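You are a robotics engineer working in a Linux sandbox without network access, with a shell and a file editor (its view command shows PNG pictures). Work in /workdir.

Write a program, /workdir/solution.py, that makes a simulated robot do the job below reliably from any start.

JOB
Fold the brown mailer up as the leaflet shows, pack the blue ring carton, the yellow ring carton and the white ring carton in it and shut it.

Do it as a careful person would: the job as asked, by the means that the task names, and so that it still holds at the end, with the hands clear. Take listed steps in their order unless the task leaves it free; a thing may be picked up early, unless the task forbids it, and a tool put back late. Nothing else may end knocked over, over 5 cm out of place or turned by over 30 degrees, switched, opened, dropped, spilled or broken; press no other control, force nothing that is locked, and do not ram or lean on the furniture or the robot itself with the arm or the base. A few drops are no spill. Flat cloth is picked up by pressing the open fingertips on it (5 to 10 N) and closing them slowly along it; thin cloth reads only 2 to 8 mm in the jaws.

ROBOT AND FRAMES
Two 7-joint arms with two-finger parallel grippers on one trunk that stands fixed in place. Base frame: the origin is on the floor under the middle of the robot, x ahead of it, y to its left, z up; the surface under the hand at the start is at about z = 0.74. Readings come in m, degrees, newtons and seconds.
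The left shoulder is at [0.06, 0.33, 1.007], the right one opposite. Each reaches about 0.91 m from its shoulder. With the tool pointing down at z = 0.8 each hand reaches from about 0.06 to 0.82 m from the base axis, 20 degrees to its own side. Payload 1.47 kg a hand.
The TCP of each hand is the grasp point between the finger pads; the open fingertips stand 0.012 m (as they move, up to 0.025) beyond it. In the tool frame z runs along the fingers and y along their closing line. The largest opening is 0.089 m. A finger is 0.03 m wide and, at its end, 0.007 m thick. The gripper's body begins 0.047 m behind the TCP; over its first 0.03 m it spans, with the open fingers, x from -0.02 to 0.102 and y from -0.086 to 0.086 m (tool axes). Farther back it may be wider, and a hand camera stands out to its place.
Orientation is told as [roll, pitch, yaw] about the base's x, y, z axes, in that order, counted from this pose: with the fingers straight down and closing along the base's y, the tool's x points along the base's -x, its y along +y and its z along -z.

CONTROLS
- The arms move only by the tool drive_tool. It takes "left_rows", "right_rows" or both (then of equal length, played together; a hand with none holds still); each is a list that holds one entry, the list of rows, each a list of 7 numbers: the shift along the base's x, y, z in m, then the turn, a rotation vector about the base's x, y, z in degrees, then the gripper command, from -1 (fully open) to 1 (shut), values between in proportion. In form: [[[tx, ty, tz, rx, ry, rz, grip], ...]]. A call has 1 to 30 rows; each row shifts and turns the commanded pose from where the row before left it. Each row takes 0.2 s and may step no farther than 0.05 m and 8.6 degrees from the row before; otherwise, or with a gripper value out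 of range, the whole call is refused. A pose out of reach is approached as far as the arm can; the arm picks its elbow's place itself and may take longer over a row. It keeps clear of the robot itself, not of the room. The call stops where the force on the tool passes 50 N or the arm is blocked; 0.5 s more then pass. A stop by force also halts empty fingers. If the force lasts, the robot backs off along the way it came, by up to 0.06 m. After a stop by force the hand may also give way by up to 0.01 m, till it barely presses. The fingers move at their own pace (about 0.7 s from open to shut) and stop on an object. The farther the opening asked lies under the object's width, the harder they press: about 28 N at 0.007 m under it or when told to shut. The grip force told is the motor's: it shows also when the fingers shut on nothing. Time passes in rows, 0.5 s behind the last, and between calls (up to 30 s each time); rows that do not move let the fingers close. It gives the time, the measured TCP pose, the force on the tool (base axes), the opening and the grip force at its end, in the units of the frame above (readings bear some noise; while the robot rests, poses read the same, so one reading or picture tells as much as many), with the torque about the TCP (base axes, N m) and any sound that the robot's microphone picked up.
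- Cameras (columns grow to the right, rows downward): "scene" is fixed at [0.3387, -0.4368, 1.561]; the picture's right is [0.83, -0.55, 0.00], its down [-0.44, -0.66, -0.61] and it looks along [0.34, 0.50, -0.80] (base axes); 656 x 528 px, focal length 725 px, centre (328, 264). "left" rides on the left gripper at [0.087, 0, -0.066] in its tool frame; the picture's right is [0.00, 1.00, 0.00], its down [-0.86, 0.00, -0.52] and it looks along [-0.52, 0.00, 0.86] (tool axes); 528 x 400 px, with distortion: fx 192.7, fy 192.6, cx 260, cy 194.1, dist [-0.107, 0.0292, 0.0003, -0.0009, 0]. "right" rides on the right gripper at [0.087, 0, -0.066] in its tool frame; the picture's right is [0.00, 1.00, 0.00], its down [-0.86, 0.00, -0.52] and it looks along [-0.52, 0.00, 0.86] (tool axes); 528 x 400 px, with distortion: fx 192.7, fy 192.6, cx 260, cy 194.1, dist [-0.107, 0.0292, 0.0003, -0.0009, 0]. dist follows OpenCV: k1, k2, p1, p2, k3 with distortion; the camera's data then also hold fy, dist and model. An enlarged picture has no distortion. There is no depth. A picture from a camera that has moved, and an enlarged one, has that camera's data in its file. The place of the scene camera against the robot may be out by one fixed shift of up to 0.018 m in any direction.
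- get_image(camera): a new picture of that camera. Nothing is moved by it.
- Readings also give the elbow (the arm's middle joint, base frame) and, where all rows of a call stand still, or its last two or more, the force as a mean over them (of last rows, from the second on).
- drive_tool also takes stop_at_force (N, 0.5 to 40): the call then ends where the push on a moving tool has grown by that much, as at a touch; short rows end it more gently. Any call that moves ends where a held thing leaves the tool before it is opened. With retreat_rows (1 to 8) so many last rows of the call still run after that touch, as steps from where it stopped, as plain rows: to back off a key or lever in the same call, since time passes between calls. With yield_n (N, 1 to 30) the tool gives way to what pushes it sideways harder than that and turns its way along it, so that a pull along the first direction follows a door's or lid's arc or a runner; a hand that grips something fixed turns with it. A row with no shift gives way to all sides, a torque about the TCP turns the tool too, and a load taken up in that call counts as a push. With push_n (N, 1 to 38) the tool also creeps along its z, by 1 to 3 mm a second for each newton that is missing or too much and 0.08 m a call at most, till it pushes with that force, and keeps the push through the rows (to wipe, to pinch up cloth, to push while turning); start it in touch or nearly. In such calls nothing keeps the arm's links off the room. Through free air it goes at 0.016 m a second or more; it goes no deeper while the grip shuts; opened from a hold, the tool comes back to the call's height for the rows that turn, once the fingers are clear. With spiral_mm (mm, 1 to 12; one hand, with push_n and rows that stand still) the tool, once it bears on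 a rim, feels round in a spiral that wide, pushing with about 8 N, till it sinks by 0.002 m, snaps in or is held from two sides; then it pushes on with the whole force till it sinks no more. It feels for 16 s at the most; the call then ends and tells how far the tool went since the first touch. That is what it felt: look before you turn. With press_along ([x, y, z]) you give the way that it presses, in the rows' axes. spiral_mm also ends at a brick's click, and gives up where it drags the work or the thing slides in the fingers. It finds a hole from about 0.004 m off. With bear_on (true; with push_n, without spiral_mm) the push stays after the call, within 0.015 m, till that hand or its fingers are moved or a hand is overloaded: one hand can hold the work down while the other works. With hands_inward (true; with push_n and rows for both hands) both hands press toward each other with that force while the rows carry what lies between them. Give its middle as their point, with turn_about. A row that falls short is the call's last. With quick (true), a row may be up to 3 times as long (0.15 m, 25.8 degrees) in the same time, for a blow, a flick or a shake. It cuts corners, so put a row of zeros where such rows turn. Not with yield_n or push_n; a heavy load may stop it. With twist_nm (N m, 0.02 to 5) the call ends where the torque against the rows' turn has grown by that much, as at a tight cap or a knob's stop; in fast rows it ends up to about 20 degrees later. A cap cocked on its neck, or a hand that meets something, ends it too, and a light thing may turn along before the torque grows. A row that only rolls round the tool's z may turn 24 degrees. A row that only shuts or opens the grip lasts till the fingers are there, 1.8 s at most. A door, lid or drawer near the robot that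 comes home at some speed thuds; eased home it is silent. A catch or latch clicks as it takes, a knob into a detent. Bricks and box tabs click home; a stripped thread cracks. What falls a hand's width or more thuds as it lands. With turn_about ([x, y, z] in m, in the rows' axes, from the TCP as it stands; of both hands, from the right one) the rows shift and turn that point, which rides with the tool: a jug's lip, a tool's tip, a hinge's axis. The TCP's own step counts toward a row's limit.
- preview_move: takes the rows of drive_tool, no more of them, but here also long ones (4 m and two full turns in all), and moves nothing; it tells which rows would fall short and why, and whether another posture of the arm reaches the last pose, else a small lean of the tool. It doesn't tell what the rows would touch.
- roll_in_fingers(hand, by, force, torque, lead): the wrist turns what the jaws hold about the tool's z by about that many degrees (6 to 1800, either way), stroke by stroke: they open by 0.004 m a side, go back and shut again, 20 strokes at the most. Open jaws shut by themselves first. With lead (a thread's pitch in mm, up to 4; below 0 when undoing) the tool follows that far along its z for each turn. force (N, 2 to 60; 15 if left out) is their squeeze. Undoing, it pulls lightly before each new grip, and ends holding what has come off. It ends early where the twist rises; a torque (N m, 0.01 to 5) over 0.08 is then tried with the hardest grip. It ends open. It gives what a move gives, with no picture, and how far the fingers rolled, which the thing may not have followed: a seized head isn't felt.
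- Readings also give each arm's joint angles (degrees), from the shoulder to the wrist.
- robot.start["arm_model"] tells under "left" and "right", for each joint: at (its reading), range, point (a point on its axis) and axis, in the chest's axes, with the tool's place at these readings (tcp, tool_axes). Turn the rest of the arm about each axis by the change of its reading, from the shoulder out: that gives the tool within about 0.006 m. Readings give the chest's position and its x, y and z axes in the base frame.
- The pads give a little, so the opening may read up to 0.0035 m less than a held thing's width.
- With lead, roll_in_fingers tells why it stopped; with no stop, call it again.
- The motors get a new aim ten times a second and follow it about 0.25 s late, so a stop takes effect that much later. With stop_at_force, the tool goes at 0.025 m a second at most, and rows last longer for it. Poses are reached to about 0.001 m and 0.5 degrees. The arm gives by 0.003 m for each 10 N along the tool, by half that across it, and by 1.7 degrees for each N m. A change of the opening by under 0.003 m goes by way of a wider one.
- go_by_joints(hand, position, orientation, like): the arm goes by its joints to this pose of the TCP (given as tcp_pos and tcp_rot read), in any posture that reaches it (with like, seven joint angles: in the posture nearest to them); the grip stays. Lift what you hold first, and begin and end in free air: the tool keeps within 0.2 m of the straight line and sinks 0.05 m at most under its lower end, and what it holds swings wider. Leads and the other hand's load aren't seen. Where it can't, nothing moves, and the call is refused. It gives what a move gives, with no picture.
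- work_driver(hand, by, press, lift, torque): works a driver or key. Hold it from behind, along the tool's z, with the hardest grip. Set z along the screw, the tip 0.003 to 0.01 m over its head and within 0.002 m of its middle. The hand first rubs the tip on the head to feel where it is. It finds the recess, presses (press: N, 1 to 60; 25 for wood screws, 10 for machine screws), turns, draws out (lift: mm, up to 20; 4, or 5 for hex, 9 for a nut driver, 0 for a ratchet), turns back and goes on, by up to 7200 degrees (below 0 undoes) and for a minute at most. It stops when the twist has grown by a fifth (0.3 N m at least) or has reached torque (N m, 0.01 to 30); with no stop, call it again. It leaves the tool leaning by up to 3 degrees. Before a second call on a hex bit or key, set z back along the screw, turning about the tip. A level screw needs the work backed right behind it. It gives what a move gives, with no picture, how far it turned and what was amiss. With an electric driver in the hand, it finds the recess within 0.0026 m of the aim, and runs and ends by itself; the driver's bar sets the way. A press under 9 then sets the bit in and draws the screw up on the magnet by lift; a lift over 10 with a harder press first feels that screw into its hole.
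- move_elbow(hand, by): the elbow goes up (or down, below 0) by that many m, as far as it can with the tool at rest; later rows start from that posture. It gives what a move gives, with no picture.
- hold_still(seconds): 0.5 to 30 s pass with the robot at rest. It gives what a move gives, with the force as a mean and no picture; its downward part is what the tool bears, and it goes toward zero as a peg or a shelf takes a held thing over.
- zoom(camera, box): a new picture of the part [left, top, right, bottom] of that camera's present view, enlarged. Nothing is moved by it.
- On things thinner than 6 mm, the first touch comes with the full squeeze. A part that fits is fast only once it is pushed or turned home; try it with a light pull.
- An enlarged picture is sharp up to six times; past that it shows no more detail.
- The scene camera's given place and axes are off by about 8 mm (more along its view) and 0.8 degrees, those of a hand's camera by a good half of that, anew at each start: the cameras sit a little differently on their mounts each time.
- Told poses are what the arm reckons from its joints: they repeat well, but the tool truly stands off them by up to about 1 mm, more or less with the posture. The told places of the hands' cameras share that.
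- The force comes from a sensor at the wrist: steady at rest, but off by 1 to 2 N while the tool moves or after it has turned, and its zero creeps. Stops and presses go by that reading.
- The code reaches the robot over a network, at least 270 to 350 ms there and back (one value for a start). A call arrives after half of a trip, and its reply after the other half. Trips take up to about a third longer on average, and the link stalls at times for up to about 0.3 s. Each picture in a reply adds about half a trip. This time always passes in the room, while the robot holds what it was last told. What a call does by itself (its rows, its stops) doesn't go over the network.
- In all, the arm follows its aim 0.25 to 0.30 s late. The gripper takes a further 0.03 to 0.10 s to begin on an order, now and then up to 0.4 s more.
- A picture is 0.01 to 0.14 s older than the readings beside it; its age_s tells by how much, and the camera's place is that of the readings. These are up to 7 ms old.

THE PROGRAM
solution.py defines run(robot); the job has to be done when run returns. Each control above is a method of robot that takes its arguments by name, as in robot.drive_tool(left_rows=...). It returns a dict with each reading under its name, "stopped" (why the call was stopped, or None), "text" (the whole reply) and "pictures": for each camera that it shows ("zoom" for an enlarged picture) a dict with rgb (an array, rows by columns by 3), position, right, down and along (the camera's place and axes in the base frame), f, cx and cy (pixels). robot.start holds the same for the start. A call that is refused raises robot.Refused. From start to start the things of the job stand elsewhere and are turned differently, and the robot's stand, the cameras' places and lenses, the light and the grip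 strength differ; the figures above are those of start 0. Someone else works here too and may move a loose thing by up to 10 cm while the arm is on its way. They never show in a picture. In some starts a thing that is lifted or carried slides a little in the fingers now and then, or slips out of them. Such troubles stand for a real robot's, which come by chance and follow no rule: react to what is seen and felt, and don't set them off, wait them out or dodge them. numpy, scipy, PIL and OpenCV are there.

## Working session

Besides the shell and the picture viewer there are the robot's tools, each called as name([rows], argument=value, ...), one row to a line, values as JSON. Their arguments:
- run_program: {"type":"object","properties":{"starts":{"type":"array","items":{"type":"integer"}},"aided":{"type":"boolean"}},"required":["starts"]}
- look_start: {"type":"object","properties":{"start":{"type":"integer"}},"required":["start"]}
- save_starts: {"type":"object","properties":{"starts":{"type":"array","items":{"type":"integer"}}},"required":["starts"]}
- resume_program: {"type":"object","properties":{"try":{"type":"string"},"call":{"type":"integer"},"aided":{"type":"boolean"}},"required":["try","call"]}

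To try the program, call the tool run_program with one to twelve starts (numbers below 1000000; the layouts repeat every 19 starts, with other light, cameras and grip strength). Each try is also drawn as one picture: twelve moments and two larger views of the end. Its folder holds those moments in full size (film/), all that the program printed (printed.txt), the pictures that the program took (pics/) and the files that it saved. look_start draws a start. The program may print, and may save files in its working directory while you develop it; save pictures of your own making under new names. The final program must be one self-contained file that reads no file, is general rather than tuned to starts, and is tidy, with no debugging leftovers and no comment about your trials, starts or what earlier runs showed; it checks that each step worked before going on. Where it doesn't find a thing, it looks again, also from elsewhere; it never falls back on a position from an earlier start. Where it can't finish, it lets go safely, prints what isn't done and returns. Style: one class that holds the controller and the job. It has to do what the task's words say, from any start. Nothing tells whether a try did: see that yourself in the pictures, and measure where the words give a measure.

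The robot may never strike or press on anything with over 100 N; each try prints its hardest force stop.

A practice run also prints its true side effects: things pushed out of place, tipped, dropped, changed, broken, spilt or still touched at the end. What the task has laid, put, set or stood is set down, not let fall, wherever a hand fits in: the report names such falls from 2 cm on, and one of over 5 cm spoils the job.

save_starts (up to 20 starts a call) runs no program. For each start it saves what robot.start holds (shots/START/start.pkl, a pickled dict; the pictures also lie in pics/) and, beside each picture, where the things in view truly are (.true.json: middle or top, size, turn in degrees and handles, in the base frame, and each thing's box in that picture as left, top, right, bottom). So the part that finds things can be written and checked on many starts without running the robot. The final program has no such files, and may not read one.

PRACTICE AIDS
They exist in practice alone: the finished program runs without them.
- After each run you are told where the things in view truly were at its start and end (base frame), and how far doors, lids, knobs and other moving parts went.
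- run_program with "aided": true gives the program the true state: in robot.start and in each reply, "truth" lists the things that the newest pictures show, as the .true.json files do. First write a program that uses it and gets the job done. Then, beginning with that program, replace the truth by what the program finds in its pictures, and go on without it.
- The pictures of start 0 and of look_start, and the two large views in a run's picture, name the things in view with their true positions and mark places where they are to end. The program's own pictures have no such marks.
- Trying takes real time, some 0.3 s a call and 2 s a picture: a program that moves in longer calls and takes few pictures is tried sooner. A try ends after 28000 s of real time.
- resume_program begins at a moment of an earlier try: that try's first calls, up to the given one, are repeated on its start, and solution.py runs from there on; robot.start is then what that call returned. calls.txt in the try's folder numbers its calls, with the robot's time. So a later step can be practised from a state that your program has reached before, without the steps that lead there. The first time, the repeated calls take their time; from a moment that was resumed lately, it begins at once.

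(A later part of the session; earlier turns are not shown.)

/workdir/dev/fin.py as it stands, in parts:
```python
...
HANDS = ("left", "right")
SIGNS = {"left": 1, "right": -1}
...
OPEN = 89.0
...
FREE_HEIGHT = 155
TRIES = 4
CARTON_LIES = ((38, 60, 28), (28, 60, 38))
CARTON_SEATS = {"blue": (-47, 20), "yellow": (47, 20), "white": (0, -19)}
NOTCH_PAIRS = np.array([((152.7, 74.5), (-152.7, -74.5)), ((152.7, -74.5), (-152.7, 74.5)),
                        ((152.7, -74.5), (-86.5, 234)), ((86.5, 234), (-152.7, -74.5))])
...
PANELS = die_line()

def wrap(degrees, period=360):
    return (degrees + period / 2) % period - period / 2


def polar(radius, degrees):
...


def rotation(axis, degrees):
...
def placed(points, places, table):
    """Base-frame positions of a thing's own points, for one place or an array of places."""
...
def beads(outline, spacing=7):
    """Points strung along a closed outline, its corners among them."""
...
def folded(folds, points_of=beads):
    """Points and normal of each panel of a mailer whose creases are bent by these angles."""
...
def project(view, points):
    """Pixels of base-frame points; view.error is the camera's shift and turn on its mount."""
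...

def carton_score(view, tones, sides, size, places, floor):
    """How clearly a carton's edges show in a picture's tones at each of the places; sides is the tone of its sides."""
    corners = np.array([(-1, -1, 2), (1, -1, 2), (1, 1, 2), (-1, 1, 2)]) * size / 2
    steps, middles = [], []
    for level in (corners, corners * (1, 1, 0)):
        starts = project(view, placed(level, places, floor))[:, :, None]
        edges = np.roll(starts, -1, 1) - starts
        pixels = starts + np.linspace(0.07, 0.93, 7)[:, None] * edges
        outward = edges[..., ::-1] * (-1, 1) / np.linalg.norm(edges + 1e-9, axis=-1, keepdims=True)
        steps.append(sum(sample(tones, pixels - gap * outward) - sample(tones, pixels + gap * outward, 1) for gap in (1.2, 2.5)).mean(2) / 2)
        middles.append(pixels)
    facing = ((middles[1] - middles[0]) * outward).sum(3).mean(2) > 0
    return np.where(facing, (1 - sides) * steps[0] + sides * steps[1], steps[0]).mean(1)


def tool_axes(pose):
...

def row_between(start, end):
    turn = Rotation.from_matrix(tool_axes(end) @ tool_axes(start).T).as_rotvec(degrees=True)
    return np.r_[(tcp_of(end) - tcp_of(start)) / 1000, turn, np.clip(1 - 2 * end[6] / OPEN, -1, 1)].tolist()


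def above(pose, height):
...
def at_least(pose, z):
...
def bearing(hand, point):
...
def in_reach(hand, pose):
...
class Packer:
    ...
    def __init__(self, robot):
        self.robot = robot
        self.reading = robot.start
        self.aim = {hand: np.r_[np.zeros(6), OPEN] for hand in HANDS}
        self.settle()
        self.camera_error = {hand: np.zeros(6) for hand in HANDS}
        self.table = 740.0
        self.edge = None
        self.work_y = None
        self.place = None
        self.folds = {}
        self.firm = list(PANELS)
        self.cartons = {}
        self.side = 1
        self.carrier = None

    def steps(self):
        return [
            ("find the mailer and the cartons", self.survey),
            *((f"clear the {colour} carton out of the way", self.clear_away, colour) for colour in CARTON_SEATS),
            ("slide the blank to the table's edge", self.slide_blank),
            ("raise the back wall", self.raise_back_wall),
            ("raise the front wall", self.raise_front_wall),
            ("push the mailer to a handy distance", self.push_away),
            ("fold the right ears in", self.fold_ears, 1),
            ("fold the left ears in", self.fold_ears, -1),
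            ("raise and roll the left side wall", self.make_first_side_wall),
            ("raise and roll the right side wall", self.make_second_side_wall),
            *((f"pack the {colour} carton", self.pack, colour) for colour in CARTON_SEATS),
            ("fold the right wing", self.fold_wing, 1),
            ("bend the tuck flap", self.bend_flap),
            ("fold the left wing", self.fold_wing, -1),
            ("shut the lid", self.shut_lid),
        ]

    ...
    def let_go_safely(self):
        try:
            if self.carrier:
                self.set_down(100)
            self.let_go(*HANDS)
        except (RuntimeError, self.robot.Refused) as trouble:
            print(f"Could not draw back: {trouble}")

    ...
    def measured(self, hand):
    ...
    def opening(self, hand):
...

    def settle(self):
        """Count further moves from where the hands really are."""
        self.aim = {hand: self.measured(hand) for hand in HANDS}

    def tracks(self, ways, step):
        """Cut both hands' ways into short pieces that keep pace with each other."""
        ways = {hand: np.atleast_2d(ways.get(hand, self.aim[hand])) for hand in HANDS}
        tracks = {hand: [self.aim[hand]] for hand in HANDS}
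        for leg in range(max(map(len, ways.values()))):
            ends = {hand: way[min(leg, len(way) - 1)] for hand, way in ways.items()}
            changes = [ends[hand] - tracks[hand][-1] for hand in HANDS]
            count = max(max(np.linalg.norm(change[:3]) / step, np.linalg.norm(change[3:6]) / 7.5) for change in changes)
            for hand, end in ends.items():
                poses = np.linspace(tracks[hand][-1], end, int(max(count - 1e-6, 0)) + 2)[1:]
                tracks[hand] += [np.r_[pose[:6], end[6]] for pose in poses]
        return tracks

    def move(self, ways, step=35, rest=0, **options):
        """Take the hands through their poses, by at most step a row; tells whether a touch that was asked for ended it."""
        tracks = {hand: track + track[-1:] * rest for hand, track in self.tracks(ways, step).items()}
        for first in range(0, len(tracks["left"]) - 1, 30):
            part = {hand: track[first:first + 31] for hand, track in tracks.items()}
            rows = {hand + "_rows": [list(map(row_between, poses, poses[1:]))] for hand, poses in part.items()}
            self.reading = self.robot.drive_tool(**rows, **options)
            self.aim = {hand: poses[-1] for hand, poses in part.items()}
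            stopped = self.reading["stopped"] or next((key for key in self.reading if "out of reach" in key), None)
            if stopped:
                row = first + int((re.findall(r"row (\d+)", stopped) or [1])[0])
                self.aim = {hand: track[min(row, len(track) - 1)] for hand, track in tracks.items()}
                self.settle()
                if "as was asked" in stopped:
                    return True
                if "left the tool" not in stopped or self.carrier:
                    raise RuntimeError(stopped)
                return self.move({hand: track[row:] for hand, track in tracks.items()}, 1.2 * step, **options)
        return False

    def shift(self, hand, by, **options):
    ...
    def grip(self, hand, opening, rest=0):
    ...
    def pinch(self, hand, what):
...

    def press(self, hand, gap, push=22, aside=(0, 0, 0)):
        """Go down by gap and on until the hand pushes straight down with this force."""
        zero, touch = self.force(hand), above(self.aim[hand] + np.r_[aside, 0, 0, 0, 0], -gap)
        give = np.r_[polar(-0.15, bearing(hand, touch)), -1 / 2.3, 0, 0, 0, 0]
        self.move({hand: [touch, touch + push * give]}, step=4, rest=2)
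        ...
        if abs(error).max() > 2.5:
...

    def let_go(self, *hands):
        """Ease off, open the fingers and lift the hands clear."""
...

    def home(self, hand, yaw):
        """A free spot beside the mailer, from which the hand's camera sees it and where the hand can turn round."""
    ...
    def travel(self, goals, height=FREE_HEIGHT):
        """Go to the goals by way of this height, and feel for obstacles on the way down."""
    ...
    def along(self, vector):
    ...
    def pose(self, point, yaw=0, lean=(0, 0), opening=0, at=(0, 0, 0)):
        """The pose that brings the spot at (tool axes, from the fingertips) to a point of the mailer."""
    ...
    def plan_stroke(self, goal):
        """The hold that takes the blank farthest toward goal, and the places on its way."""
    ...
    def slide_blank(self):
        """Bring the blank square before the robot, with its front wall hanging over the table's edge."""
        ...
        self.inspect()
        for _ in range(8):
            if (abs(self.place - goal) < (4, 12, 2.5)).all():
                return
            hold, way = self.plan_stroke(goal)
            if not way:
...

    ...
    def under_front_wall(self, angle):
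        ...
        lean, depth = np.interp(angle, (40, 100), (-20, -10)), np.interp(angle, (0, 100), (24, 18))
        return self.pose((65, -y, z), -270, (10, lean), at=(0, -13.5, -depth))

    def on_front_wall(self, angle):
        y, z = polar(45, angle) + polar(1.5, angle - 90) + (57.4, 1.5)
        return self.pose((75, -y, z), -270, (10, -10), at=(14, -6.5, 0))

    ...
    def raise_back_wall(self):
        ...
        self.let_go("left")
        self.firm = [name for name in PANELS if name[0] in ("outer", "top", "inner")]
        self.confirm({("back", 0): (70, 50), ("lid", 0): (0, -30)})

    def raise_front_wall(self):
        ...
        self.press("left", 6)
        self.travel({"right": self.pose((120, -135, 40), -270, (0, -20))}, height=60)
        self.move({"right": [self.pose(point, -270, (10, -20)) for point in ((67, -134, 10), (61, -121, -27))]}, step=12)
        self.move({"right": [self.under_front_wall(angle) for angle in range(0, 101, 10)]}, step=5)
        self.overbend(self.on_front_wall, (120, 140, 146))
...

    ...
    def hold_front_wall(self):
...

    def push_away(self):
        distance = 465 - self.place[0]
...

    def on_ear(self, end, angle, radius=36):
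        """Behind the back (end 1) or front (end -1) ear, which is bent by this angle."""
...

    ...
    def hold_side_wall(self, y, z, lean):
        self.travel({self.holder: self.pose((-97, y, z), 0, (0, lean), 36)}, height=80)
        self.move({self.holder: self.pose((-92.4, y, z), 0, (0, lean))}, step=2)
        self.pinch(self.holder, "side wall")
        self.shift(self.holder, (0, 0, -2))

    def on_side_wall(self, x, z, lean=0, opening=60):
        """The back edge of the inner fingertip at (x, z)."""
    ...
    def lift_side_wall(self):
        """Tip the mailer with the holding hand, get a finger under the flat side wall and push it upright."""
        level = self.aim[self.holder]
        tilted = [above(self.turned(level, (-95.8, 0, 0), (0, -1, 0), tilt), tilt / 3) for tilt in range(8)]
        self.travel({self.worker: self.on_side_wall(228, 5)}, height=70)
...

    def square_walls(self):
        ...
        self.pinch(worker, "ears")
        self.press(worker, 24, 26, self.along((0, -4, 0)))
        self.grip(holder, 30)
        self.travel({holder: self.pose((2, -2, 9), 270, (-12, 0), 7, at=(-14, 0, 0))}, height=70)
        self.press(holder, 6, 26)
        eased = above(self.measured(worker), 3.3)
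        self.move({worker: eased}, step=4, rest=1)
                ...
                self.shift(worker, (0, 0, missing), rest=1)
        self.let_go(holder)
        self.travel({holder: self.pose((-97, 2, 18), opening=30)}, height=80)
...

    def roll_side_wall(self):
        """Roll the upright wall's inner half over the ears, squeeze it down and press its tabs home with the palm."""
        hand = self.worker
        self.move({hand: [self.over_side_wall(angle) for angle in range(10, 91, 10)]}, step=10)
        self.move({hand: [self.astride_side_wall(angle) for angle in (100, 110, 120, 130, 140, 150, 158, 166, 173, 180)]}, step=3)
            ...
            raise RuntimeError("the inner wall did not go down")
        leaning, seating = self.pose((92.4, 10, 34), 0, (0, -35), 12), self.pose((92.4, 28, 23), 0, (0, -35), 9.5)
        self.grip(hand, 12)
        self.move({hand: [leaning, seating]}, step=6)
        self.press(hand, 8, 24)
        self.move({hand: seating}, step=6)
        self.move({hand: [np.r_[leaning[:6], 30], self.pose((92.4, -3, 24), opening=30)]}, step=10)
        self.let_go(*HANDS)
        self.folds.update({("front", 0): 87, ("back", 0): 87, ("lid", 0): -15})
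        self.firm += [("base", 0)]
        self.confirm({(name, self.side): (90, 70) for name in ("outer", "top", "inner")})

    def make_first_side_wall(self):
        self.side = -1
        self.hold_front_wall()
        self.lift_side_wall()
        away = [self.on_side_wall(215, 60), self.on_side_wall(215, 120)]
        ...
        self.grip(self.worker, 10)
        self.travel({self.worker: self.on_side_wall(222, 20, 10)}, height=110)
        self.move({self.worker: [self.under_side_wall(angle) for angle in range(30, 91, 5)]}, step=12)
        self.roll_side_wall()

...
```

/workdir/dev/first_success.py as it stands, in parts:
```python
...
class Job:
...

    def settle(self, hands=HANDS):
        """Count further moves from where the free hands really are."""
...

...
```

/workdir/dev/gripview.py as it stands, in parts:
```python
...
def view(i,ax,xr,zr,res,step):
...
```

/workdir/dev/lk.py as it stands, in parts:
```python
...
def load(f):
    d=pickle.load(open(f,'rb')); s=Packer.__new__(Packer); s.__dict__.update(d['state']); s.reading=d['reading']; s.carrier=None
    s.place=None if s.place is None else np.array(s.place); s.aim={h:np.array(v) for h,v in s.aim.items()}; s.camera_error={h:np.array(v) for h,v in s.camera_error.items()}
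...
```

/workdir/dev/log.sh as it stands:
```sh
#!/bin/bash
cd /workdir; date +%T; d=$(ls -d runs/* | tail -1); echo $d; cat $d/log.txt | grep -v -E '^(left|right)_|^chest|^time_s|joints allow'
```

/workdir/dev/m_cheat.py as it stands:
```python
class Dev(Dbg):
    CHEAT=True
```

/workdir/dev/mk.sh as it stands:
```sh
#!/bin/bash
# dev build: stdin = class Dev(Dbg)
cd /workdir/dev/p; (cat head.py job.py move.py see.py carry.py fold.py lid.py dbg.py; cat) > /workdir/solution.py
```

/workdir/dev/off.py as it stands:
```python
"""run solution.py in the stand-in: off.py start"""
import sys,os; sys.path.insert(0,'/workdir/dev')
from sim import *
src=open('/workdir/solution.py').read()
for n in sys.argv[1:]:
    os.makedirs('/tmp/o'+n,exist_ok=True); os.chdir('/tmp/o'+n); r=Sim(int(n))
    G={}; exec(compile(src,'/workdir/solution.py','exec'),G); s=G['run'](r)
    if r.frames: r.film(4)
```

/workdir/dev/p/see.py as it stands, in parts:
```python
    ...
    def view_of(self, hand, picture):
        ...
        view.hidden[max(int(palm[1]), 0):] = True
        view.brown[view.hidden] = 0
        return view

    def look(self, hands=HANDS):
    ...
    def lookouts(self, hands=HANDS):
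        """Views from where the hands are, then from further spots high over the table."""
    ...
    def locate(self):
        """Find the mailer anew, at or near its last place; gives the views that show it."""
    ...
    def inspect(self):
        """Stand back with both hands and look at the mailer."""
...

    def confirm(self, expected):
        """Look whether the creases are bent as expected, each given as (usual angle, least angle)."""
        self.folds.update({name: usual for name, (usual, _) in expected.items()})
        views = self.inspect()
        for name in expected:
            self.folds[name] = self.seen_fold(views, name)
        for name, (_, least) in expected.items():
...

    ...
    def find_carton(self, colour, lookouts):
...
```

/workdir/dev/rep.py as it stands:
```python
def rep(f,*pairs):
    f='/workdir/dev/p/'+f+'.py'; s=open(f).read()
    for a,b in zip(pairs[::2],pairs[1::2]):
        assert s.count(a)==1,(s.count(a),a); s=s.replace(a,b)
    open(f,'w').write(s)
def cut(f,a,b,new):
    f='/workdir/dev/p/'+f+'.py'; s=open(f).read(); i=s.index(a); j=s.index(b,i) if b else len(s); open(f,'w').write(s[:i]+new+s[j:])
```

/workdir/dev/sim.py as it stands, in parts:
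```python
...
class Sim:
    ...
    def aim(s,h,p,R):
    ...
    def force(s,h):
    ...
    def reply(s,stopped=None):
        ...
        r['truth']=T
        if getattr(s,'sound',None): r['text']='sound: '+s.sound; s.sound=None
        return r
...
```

run_program(starts=[1])

```text
start 1: the program ran to its end; ended at 36 s after 91 calls; force stops 0; side effects: none; picture: runs/036_start1/film.png
truly, at the start (base frame, m): brown mailer middle [0.365, 0.043, 0.741], turned -102.0 degrees; blue ring carton middle [0.539, 0.316, 0.754], turned 100.0 degrees; brown mailer inside top [0.369, 0.042, 0.743], turned -102.0 degrees; yellow ring carton middle [0.363, 0.286, 0.754], turned -63.0 degrees; white ring carton middle [0.405, -0.338, 0.754], turned -94.0 degrees; brown mailer right back ear middle [0.424, -0.089, 0.741], turned to 0.0 degrees (shut 90.0, open 0.0); brown mailer right lid wing middle [0.51, -0.094, 0.741], turned to 0.0 degrees (shut 90.0, open 0.0); brown mailer back wall middle [0.449, 0.026, 0.741], turned to -0.0 degrees (shut 90.0, open 0.0); brown mailer right outer wall middle [0.34, -0.078, 0.741], turned to -0.0 degrees (shut 90.0, open 0.0); brown mailer lid middle [0.53, 0.009, 0.741], turned to -0.0 degrees (shut 90.0, open 0.0); brown mailer right wall top middle [0.334, -0.109, 0.741], turned to 0.0 degrees (shut 90.0, open 0.0); brown mailer right inner wall middle [0.328, -0.138, 0.741], turned to 0.0 degrees (shut 90.0, open 0.0); brown mailer left inner wall middle [0.402, 0.224, 0.741], turned to 0.0 degrees (shut 90.0, open 0.0); brown mailer left wall top middle [0.396, 0.194, 0.741], turned to 0.0 degrees (shut 90.0, open 0.0); brown mailer tuck flap middle [0.608, -0.007, 0.741], turned to -0.0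 degrees (shut 90.0, open 0.0); brown mailer left outer wall middle [0.39, 0.164, 0.741], turned to -0.0 degrees (shut 90.0, open 0.0)
truly, at the end (base frame, m): brown mailer middle [0.365, 0.043, 0.741], turned -102.0 degrees; blue ring carton middle [0.539, 0.316, 0.754], turned 100.0 degrees; brown mailer inside top [0.369, 0.042, 0.743], turned -102.0 degrees; yellow ring carton middle [0.363, 0.286, 0.754], turned -63.0 degrees; white ring carton middle [0.405, -0.338, 0.754], turned -94.0 degrees; brown mailer right inner wall middle [0.328, -0.138, 0.741], turned to 0.0 degrees (shut 90.0, open 0.0); brown mailer right wall top middle [0.334, -0.109, 0.741], turned to 0.0 degrees (shut 90.0, open 0.0); brown mailer right outer wall middle [0.34, -0.078, 0.741], turned to -0.0 degrees (shut 90.0, open 0.0); brown mailer right back ear middle [0.424, -0.089, 0.741], turned to 0.0 degrees (shut 90.0, open 0.0); brown mailer right front ear middle [0.26, -0.056, 0.741], turned to -0.0 degrees (shut 90.0, open 0.0); brown mailer right lid wing middle [0.51, -0.094, 0.741], turned to 0.0 degrees (shut 90.0, open 0.0); brown mailer back wall middle [0.449, 0.026, 0.741], turned to -0.0 degrees (shut 90.0, open 0.0); brown mailer front wall middle [0.282, 0.06, 0.741], turned to 0.0 degrees (shut 90.0, open 0.0); brown mailer lid middle [0.53, 0.009, 0.741], turned to -0.0 degrees (shut 90.0, open 0.0); brown mailer left inner wall middle [0.402, 0.224, 0.741], turned to 0.0 degrees (shut 90.0, open 0.0); brown mailer left wall top middle [0.396, 0.194, 0.741], turned to 0.0 degrees (shut 90.0, open 0.0)
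truly, parts that move: brown mailer right back ear turns from 90 (shut) to 0 (open) degrees: 0 at the start, 0 to 0 on the way, 0 at the end; brown mailer right lid wing turns from 90 (shut) to 0 (open) degrees: 0 at the start, 0 to 0 on the way, 0 at the end; brown mailer back wall turns from 90 (shut) to 0 (open) degrees: -0 at the start, -0 to -0 on the way, -0 at the end; brown mailer right outer wall turns from 90 (shut) to 0 (open) degrees: -0 at the start, -0 to -0 on the way, -0 at the end; brown mailer lid turns from 90 (shut) to 0 (open) degrees: -0 at the start, -0 to -0 on the way, -0 at the end; brown mailer right wall top turns from 90 (shut) to 0 (open) degrees: 0 at the start, 0 to 0 on the way, 0 at the end; brown mailer right inner wall turns from 90 (shut) to 0 (open) degrees: 0 at the start, 0 to 0 on the way, 0 at the end; brown mailer left inner wall turns from 90 (shut) to 0 (open) degrees: 0 at the start, 0 to 0 on the way, 0 at the end
```

```bash
cd /workdir/dev; ./log.sh
```

```text
08:30:49
runs/036_start1
1 travel+5 t2 R(200 24 155)f(0 0 0) 
3 travel+8 t10 R(200 24 154)f(0 0 1) 
{'stopped': 'None', 'text': 'every row is in reach', 'every row is in reach': '', 'pictures': '{}'}
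{'stopped': 'None', 'text': "right hand would fall short: row 2 (row 2: the arm would meet the robot's body; short by 0.021 m and 0.0 degrees; no clear posture reaches the last pose from here; it does with the tool turned by [-14.0, 0.0, -5.0] degrees about the base axes)", 'right hand would fall short': "row 2 (row 2: the arm would meet the robot's body; short by 0.021 m and 0.0 degrees; no clear posture reaches the last pose from here; it does with the tool turned by [-14.0, 0.0, -5.0] degrees about the base axes)", 'pictures': '{}'}
-270 (10, -20)  z10:230 z-6:230 z-27:245
-270 (10, -10)  z10:185 z-6:230 z-27:230
-270 (0, -20)  z10:185 z-6:230 z-27:245
-270 (30, -15)  z10:215 z-6:230 z-27:245
-270 (45, 0)  z10:185 z-6:230 z-27:230
-180 (0, -20)  z10:185 z-6:185 z-27:195
-180 (0, -10)  z10:185 z-6:185 z-27:185
3 END t10 L(-195 84 313)f(0 0 0) R(200 24 154)f(0 0 1) 
FOLDS {}
```

```bash
cd /workdir/runs; sed -n '/^240 /,$p' 035_start10/log.txt | grep -E 'Li=|Lt=|square_walls\+(6|11|15|20)' | cut -c1-170| sed -E 's/ t[0-9]+//; s/_side_wall//; s/ [bwy]\([^)]*\)//g' | head -40; echo; sed -n '/^367 /,$p' 035_start13/log.txt | grep -E 'Li=|Lt=' | cut -c1-150| sed -E 's/ t[0-9]+//; s/_side_wall//'
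```

```text
240 square_walls+6:press L(-92 6 8)f(-1 -2 28)w3.2 
246 square_walls+11 L(-93 6 10)f(1 -2 0)w3.2 R(9 -2 5)f(2 -2 25)w6.7 M(0 2 1)-1/0 F=89 B=89 
247 square_walls+15:shift L(-93 6 11)f(1 -1 0)w3.2 R(9 -2 5)f(2 -2 25)w6.7 
258 square_walls+20:pinch R(94 4 3)f(4 0 20)w3.2 M(-1 3 2)0/0 Rfe=88 Rbe=88 
262 make_first+9 L(-141 -2 84)f(-1 0 0)w60.0 R(93 3 3)f(3 0 20)w3.2 Lo=66 Lt=22 Li=31 
263 roll+3 L(-83 -2 56)f(0 0 2)w60.5 R(93 3 3)f(3 0 20)w3.2 M(-1 3 1)0/0 Lfe=90 Lbe=90 Lo=89 Lt=39 Li=53 
264 roll+4 L(-93 -2 14)f(-1 -1 2)w11.2 R(93 3 3)f(3 0 20)w3.2 Lo=90 Lt=54 Li=122 
265 roll+5:grip L(-94 -2 14)f(-2 0 2)w9.1 R(93 3 3)f(3 0 20)w3.2 Lt=58 Li=121 
266 roll+12:grip L(-92 -2 13)f(2 -2 0)w13.1 R(93 3 3)f(3 0 20)w3.2 M(-1 3 2)0/0 Lt=51 Li=123 
267 roll+13 L(-93 26 26)f(-1 -7 5)w12.8 R(92 5 3)f(1 2 18)w3.5 M(-1 11 1)-5/0 Lt=53 Rbe=89 
268 roll+14:press L(-94 29 15)f(-2 1 21)w12.8 R(92 5 3)f(1 2 18)w3.5 Lt=81 Li=99  [click, click]
269 roll+14:press L(-94 29 14)f(-3 -5 28)w12.8 R(92 5 3)f(0 3 18)w3.5 Lt=86 Li=95 
271 roll+16 L(-93 -3 24)f(0 0 0)w30.1 R(92 5 3)f(1 2 18)w3.5 M(-1 10 2)-4/0 Lt=84 Ro=0 
280 hold+2 L(-93 -2 26)f(0 0 0)w9.6 M(0 0 2)0/0 Li=96 
287 let_go_safely+4:let_go L(-93 -2 27)f(0 0 0)w29.6 R(264 -3 55)f(0 0 0)w60.0 M(0 0 1)0/0 Lt=83 
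294 hold+2 L(-92 -3 26)f(0 0 0)w9.6 M(1 0 2)0/0 Li=98 
301 let_go_safely+4:let_go L(-93 -3 27)f(0 0 0)w29.6 R(264 -3 49)f(0 0 0)w60.0 M(1 0 1)0/0 Lt=82 
308 hold+2 L(-93 -2 26)f(0 0 0)w9.6 M(1 0 2)0/0 Li=99 
315 let_go_safely+4:let_go L(-92 -2 27)f(0 0 0)w29.6 R(264 -4 60)f(0 0 0)w60.0 M(2 0 1)0/0 Lt=80 
322 hold+2 L(-94 -4 26)f(0 0 0)w9.6 M(-1 0 2)0/0 Li=100 
340 roll+17:let_go L(-92 -3 27)f(0 0 0)w29.6 R(91 -3 25)f(0 0 0)w30.4 M(1 1 1)0/0 Lt=79 
407 hold+2 L(-93 -29 35)f(-1 0 1)w9.6 M(-1 -1 2)0/0 Li=102 
424 fold_wing+16:let_go L(-93 -29 36)f(0 0 0)w29.6 M(0 -1 1)0/0 Lt=77 

375 hold+2 L(-93 -2 26)f(0 0 0)w9.5 M(0 1 2)0/0 Li=94 
456 hold+2 L(-93 -28 34)f(-1 0 1)w9.5 M(0 1 1)0/0 lid=-15 Li=95 
474 fold_wing+16:let_go L(-92 -26 36)f(0 0 0)w29.6 M(1 4 1)0/0 Lt=84 
```

```bash
cd /workdir/dev; export OMP_NUM_THREADS=1 OPENBLAS_NUM_THREADS=1
cat > p/carry.py <<'E'

    # ---- Cartons ----

    def obstacles(self, colour):
        """Points on the mailer and on the cartons other than this one."""
        mailer = np.vstack([points for kind in (beads, dots) for points, _ in folded(self.folds, kind).values()])
        others = [placed(beads(top_corners(carton.size)), carton.place, self.table) for name, carton in self.cartons.items() if name != colour]
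        return np.vstack([placed(mailer, self.place, self.table), *others])

    def grasp(self, hand, colour):
        """The freest pose that grips a carton; by choice across its width, upright, and with the camera not behind it."""
        carton, obstacles, grasps = self.cartons[colour], self.obstacles(colour), []
        outward = bearing(hand, carton.place)
        middle = outward + SIGNS[hand] * 98
        for (turn, width), spare, back in itertools.product(zip((0, 90), carton.size), (26, 12), (12, 0, -12)):
            yaw = middle + wrap(carton.place[2] + turn - middle, 180)
            inward = polar(-np.sign(np.cos(np.radians(yaw - outward))), yaw)
            poses = [np.r_[carton.place[:2] - polar(back, yaw), self.table + 12, yaw, lean * inward, width + spare] for lean in (0, 15, 30)]
            grasps += [(pose, width) for pose in poses if in_reach(hand, above(pose, FREE_HEIGHT))][:1]
        if not grasps:
            raise RuntimeError("the carton is out of reach")
        return min(grasps, key=lambda grasp: (hits(grasp[0], obstacles), abs(grasp[0][3]) > 145))

    def approach(self, colour):
        """Bring the nearer hand over a carton and look at it from there."""
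        for _ in range(TRIES):
            hand = "left" if self.cartons[colour].place[1] > self.work_y else "right"
            self.travel({hand: np.r_[above(self.grasp(hand, colour)[0], 90)[:6], OPEN]})
            carton = self.find_carton(colour, self.lookouts([hand]))
            if np.linalg.norm(carton.place[:2] - self.aim[hand][:2]) < 40:
                return hand
            self.travel({hand: self.home(hand, self.aim[hand][3])})
        raise RuntimeError("the carton doesn't stay where it was seen")

    def pick(self, hand, colour):
        grasp, width = self.grasp(hand, colour)
        self.travel({hand: grasp}, height=75 if abs(grasp[3] - self.aim[hand][3]) < 60 else FREE_HEIGHT)
        self.grip(hand, width - 8, rest=2)
        if abs(self.opening(hand) - width + 1) > 4:
            self.grip(hand, grasp[6])
            raise RuntimeError("the fingers don't hold the carton by its sides")
        self.load = hand, colour

    def holds_carton(self, hand):
        return self.opening(hand) > self.aim[hand][6] + 2

    def set_down(self, hand, colour, height, spot):
        """Lower the carried carton from about this height till it touches, let it go and see where it lies."""
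        start = self.aim[hand][2]
        if self.holds_carton(hand):
            self.shift(hand, (0, 0, -height - 4), step=3.5, stop_at_force=3)
        if not self.holds_carton(hand):
            raise RuntimeError("the carton slipped out of the fingers")
        if start - self.aim[hand][2] < height - 20:
            raise RuntimeError("the carton met something on its way down")
        self.load = None
        self.cartons[colour].place[:2] = spot
        self.grip(hand, self.opening(hand) + 7, rest=1)
        self.shift(hand, (0, 0, 90))
        self.find_carton(colour, self.lookouts([hand]))

    def parking_spot(self, hand, colour):
        """A free spot at the table's edge, beside the work area."""
        for offset in range(380, 600, 15):
            spot = np.array([self.edge + 65, self.work_y + SIGNS[hand] * offset])
            if np.linalg.norm(self.obstacles(colour)[:, :2] - spot, axis=1).min() > 58:
                return spot
        raise RuntimeError("there is no free spot for the carton")

    def park(self, hand, colour):
        height = 74 if self.folds else 38
        spot, lifted = self.parking_spot(hand, colour), at_least(self.aim[hand], self.table + 12 + height)
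        yaw = SIGNS[hand] * (35 if self.opening(hand) > 50 else 90)
        turn = rotation([0, 0, 1], yaw - lifted[3])[:2, :2]
        over = np.r_[spot - polar(12, yaw), lifted[2], yaw, turn @ lifted[4:6], lifted[6]]
        lane = min(lifted[1], self.work_y + 180)
        self.move({hand: [lifted, np.r_[lifted[0] - 20, lane, lifted[2:]], np.r_[over[0], lane, over[2:]], over]}, step=25)
        self.set_down(hand, colour, height, spot)
        self.travel({hand: self.home(hand, self.aim[hand][3])})

    def in_the_way(self, colour):
        x, y, _ = self.cartons[colour].place
        return abs(y - self.work_y) < 345 or x > self.edge + 200

    def clear_away(self, colour):
        if self.in_the_way(colour):
            self.pick(self.approach(colour), colour)
            self.park(*self.load)
        if self.in_the_way(colour):
            raise RuntimeError("the carton still lies in the way")

    def seated(self, colour):
        place = self.cartons[colour].place
        offset = rotation([0, 0, 1], -self.place[2])[:2, :2] @ (place[:2] - self.pose((*CARTON_SEATS[colour], 0))[:2])
        return abs(offset).max() < 9 and abs(wrap(place[2] - self.place[2], 180)) < 12

    def lay_in(self, hand, colour):
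        (x, y), lifted = CARTON_SEATS[colour], at_least(self.aim[hand], self.table + 86)

        def over(x, y):
            return self.pose((x, y - 12, 86), opening=lifted[6])

        lane = np.clip(self.place[1] - lifted[1], -200, 200)
        way = [np.r_[over(lane, 0)[:3], lifted[3:]], over(lane, 0), over(np.clip(lane, -48, 48), 0)]
        self.move({hand: [lifted, *way, over(x, y)]}, step=25)
        self.locate()
        self.travel({hand: over(x, y)}, height=80)
        self.set_down(hand, colour, 71, self.pose((x, y, 0))[:2])

    def pack(self, colour):
        """Lay a carton on its seat in the mailer; one that can only be gripped awkwardly is first parked."""
        self.side = 1
        hand = self.approach(colour)
        if not self.seated(colour):
            self.pick(hand, colour)
            offset = self.cartons[colour].place[:2] - self.aim[hand][:2] - polar(12, self.aim[hand][3])
            if self.opening(hand) > 50 or np.linalg.norm([*offset, *self.aim[hand][4:6]]) > 5:
                self.park(*self.load)
                self.pick(self.approach(colour), colour)
            self.lay_in(*self.load)
        self.inspect()
        if not self.seated(colour):
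            raise RuntimeError("the carton doesn't lie on its seat in the mailer")
E
python - <<'E'
from rep import *
rep('head','TRIES = 4','TRIES = 5','"blue": (-47, 20), "yellow": (47, 20), "white": (0, -19)','"blue": (-48, 20), "yellow": (48, 20), "white": (0, -16)',
'((152.7, 74.5), (-152.7, -74.5)), ((152.7, -74.5), (-152.7, 74.5)),','((152.7, 72), (-152.7, -72)), ((152.7, -72), (-152.7, 72)),',
'''def carton_score(''','''def top_corners(size):
    return np.array([(-1, -1, 2), (1, -1, 2), (1, 1, 2), (-1, 1, 2)]) * size / 2


def carton_score(''','''    corners = np.array([(-1, -1, 2), (1, -1, 2), (1, 1, 2), (-1, 1, 2)]) * size / 2
    steps, middles = [], []
''','''    corners, steps, middles = top_corners(size), [], []
''',
'''def row_between(''','''def hand_boxes(opening):
    """Opposite corners of boxes round the fingers, their links, the body and the camera (tool axes, from the fingertips)."""
    half = opening / 2
    return np.array([((-16, half, -50), (16, half + 8, 0)), ((-16, -half - 8, -50), (16, -half, 0)),
                     ((-16, -half - 48, -90), (16, half + 48, -50)), ((-57, -50, -300), (40, 50, -73)), ((40, -18, -130), (112, 18, -90))])


def hits(pose, points):
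    """How many of the points a hand at this pose would touch, or nearly."""
    local = (points - pose[:3]) @ tool_axes(pose)
    return sum(((local > low - 2) & (local < high + 2)).all(1).sum() for low, high in hand_boxes(pose[6]))


def row_between(''')
rep('job','self.carrier = None','self.load = None','''            ("push the mailer to a handy distance", self.push_away),
''','','''                    self.inspect()
''','''                    self.inspect()
                self.keep_handy()
''','''        try:
            if self.carrier:
                self.set_down(100)
''','''        """Set down what is carried, or note where it was lost, and draw both hands back."""
        try:
            if self.load:
                hand, colour = self.load
                self.cartons[colour].place = self.aim[hand][[0, 1, 3]]
                if self.holds_carton(hand):
                    self.park(hand, colour)
            self.load = None
''')
rep('move','''        ways = {hand: np.atleast_2d(ways.get(hand, self.aim[hand])) for hand in HANDS}
        tracks = {hand: [self.aim[hand]] for hand in HANDS}''','''        ways = {hand: np.atleast_2d(way) for hand, way in ways.items()}
        tracks = {hand: [self.aim[hand]] for hand in ways}''','tracks[hand][-1] for hand in HANDS]','tracks[hand][-1] for hand in ways]',"Cut both hands'","Cut the hands'",
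'len(tracks["left"]) - 1','max(map(len, tracks.values())) - 1','''            self.aim = {hand: poses[-1] for hand, poses in part.items()}
''','''            self.aim.update({hand: poses[-1] for hand, poses in part.items()})
            self.clicks += str(self.reading.get("heard")).count("click")
''','self.aim = {hand: track[min(row, len(track) - 1)] for hand, track in tracks.items()}\n                self.settle()','self.aim.update({hand: track[min(row, len(track) - 1)] for hand, track in tracks.items()})\n                self.settle(ways)',
'or self.carrier','or self.load','''    def settle(self):''','''    def settle(self, hands=HANDS):''','self.aim = {hand: self.measured(hand) for hand in HANDS}','self.aim.update({hand: self.measured(hand) for hand in hands})',
'''    def let_go(''','''    def hold_height(self, hand, z):
        """Make up for the give of the arm until the fingertips are at z, or push as hard as the card bears."""
        for _ in range(3):
            missing = z - self.measured(hand)[2]
            rise = max(missing, min(0, self.force(hand)[2] - 31) / 2)
            if not -1 < rise < 0.4:
                self.shift(hand, (0, 0, rise), step=4, rest=2)

    def let_go(''')
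rep('job',"        self.load = None\n\n","        self.load = None\n        self.clicks = 0\n\n")
rep('see','''        view.brown[view.hidden] = 0
''','''        other = self.measured(HANDS[hand == "left"])
        for low, high in hand_boxes(other[6]):
            points = other[:3] + np.array(list(itertools.product(*np.linspace(low, high, 5).T))) @ tool_axes(other).T
            points = points[(points - view.position) @ view.axes[:, 2] > 20]
            if len(points):
                view.hidden |= cv2.fillConvexPoly(np.uint8(view.hidden), cv2.convexHull(np.int32(project(view, points))), 1) > 0
        view.brown[view.hidden] = 0
''','''    def confirm(self, expected):''','''    def confirm(self, expected, views=None):''',"        views = self.inspect()\n","        views = views or self.inspect()\n")
rep('fold','hold, way = self.plan_stroke(goal)','hold, way = self.plan_stroke(goal + np.sign(goal - self.place) * (3, 0, 0))',
'''(65, -y, z), -270, (10, lean), at=(0, -13.5, -depth))''','''(65, -y, z), -180, (5, lean), at=(16, 0, -depth))''',
'''(75, -y, z), -270, (10, -10), at=(14, -6.5, 0))''','''(65, -y, z), -180, (5, -10), at=(15.5, 0, -1))''',
'''        self.travel({"right": self.pose((120, -135, 40), -270, (0, -20))}, height=60)
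        self.move({"right": [self.pose(point, -270, (10, -20)) for point in ((67, -134, 10), (61, -121, -27))]}, step=12)
''','''        self.travel({"right": self.pose((65, -135, 60), -180, (5, -10))}, height=60)
        self.move({"right": [self.pose(point, -180, (5, -20)) for point in ((65, -134, 8), (65, -121, -27))]}, step=12)
''','''        self.firm = [name for name in PANELS if name[0] in ("outer", "top", "inner")]
''','','''        self.side = 1
        self.travel({"left": self.pose((-25''','''        self.side = 1
        self.slide_blank()
        self.firm = side_wall(-1) + side_wall(1)
        self.travel({"left": self.pose((-25''',
'''        self.inspect()
        for _ in range(8):''','''        for _ in range(8):''',
'''        self.move({self.holder: self.pose((-92.4, y, z), 0, (0, lean))}, step=2)
        self.pinch(self.holder, "side wall")
        self.shift(self.holder, (0, 0, -2))''','''        self.move({self.holder: self.pose((-92.4, y, z), 0, (0, lean), 5.5)}, step=2, rest=3)
        if self.opening(self.holder) < 7:
            raise RuntimeError("the fingers missed the side wall")
        self.shift(self.holder, (0, 0, -1))''',
'''        self.press(worker, 24, 26, self.along((0, -4, 0)))
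''','''        self.shift(worker, self.along((0, -4, -29)), step=4, rest=2)
        self.hold_height(worker, self.table + 5.5)
''')
cut('fold','        eased = above(','        self.let_go(holder)','''        self.hold_height(worker, self.table + 5.5)
        self.move({worker: above(self.measured(worker), 3.3)}, step=4, rest=1)
        self.hold_height(worker, self.aim[worker][2])
''')
cut('fold','    def push_away','    def on_ear','''    def keep_handy(self):
        """Once the front wall stands, pull the mailer by it to where both hands work well, if it isn't there."""
        x, y, turn = self.place
        handy = max(self.edge + 62, 440) < x < max(self.edge + 90, 575) and abs(y - self.work_y) < 35 and abs(turn) < 10
        if self.folds.get(("front", 0), 0) >= 50 and not handy:
            self.hold_front_wall()
            self.place = np.array([max(self.edge + 72, 480), self.work_y, 0])
            self.move({self.holder: [above(self.aim[self.holder], 2.5), self.pose((-55, -57.4, 24), 270, (-10, 0))]}, step=8)
            self.let_go(self.holder)
            self.inspect()

''')
cut('fold','        leaning, seating =','    def make_first','''        leaning, seating = self.pose((92.4, 10, 34), 0, (0, -35), 12), self.pose((92.4, 28, 23), 0, (0, -35), 9.5)
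        self.grip(hand, 12)
        for push in (24, 28, 32):
            self.move({hand: [leaning, seating]}, step=6)
            self.press(hand, 8, push)
            self.move({hand: seating}, step=6)
            if self.clicks >= 2:
                break
        self.move({hand: [np.r_[leaning[:6], 30], self.pose((92.4, -3, 24), opening=30)]}, step=10)
        self.let_go(*HANDS)
        self.folds.update({("front", 0): 87, ("back", 0): 87, ("lid", 0): -15})
        self.firm += side_wall(self.side) + [("base", 0)]
        self.confirm({name: (90, 70) for name in side_wall(self.side)})

''')
rep('fold','''        hand = self.worker
        self.move({hand: [self.over_side''','''        hand, self.clicks = self.worker, 0
        self.move({hand: [self.over_side''','''        level = self.aim[self.holder]
''','''        self.firm = side_wall(-self.side) + [("base", 0), ("front", 0)] * (self.side > 0)
        level = self.aim[self.holder]
''','''        self.travel({self.worker: self.on_side_wall(222, 20, 10)}, height=110)
''','''        self.travel({self.worker: self.pose((130, -3, 110), opening=60)}, height=110)
        loose = dict(self.folds)
        try:
            self.confirm({("front", 0): (88, 75), ("back", 0): (88, 75)}, self.look([self.worker]))
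        finally:
            self.folds = loose
        self.travel({self.worker: self.on_side_wall(222, 20, 10)}, height=110)
''')
rep('head','''def wrap(''','''def side_wall(side):
    return [(name, side) for name in ("outer", "top", "inner")]


def wrap(''')
rep('move','gap, push=22, aside=(0, 0, 0))','gap, push=22)','above(self.aim[hand] + np.r_[aside, 0, 0, 0, 0], -gap)','above(self.aim[hand], -gap)')
rep('job','''            ("slide the blank to the table's edge", self.slide_blank),
''','''            ("look at the blank again", self.inspect),
''')
E
sed -i 's/s.carrier=None/s.load=None/' lk.py; sed -i "s/r\['text'\]='sound: '+s.sound/r['heard']='click, click'/" sim.py
./mk.sh < m_cheat.py; (python off.py 1 > /tmp/a.txt 2>&1 &) ; python off.py 8 > /tmp/b.txt 2>&1; sleep 8; cat /tmp/a.txt /tmp/b.txt; for n in 1 8; do echo "-- $n"; grep -E 'REACH|TROUBLE|EXC|FOLDS|front_wall\+[5678]|keep_h.*\+7' /tmp/o$n/log.txt | cut -c1-200; done
```

```text
-- 1
EXC [('main', 1229), ('work', 321), ('attempt', 1197), ('attempt', 331), ('keep_handy', 911)] TypeError('cannot unpack non-iterable NoneType object')
FOLDS {'F': 0, 'B': 0, 'lid': 0, 'tuck': 0, 'Lfe': 0, 'Lbe': 0, 'Lo': 0, 'Lt': 0, 'Li': 0, 'Lw': 0, 'Rfe': 0, 'Rbe': 0, 'Ro': 0, 'Rt': 0, 'Ri': 0, 'Rw': 0}
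-- 8
EXC [('main', 1229), ('work', 321), ('attempt', 1197), ('attempt', 331), ('keep_handy', 911)] TypeError('cannot unpack non-iterable NoneType object')
FOLDS {'F': 0, 'B': 0, 'lid': 0, 'tuck': 0, 'Lfe': 0, 'Lbe': 0, 'Lo': 0, 'Lt': 0, 'Li': 0, 'Lw': 0, 'Rfe': 0, 'Rbe': 0, 'Ro': 0, 'Rt': 0, 'Ri': 0, 'Rw': 0}
```

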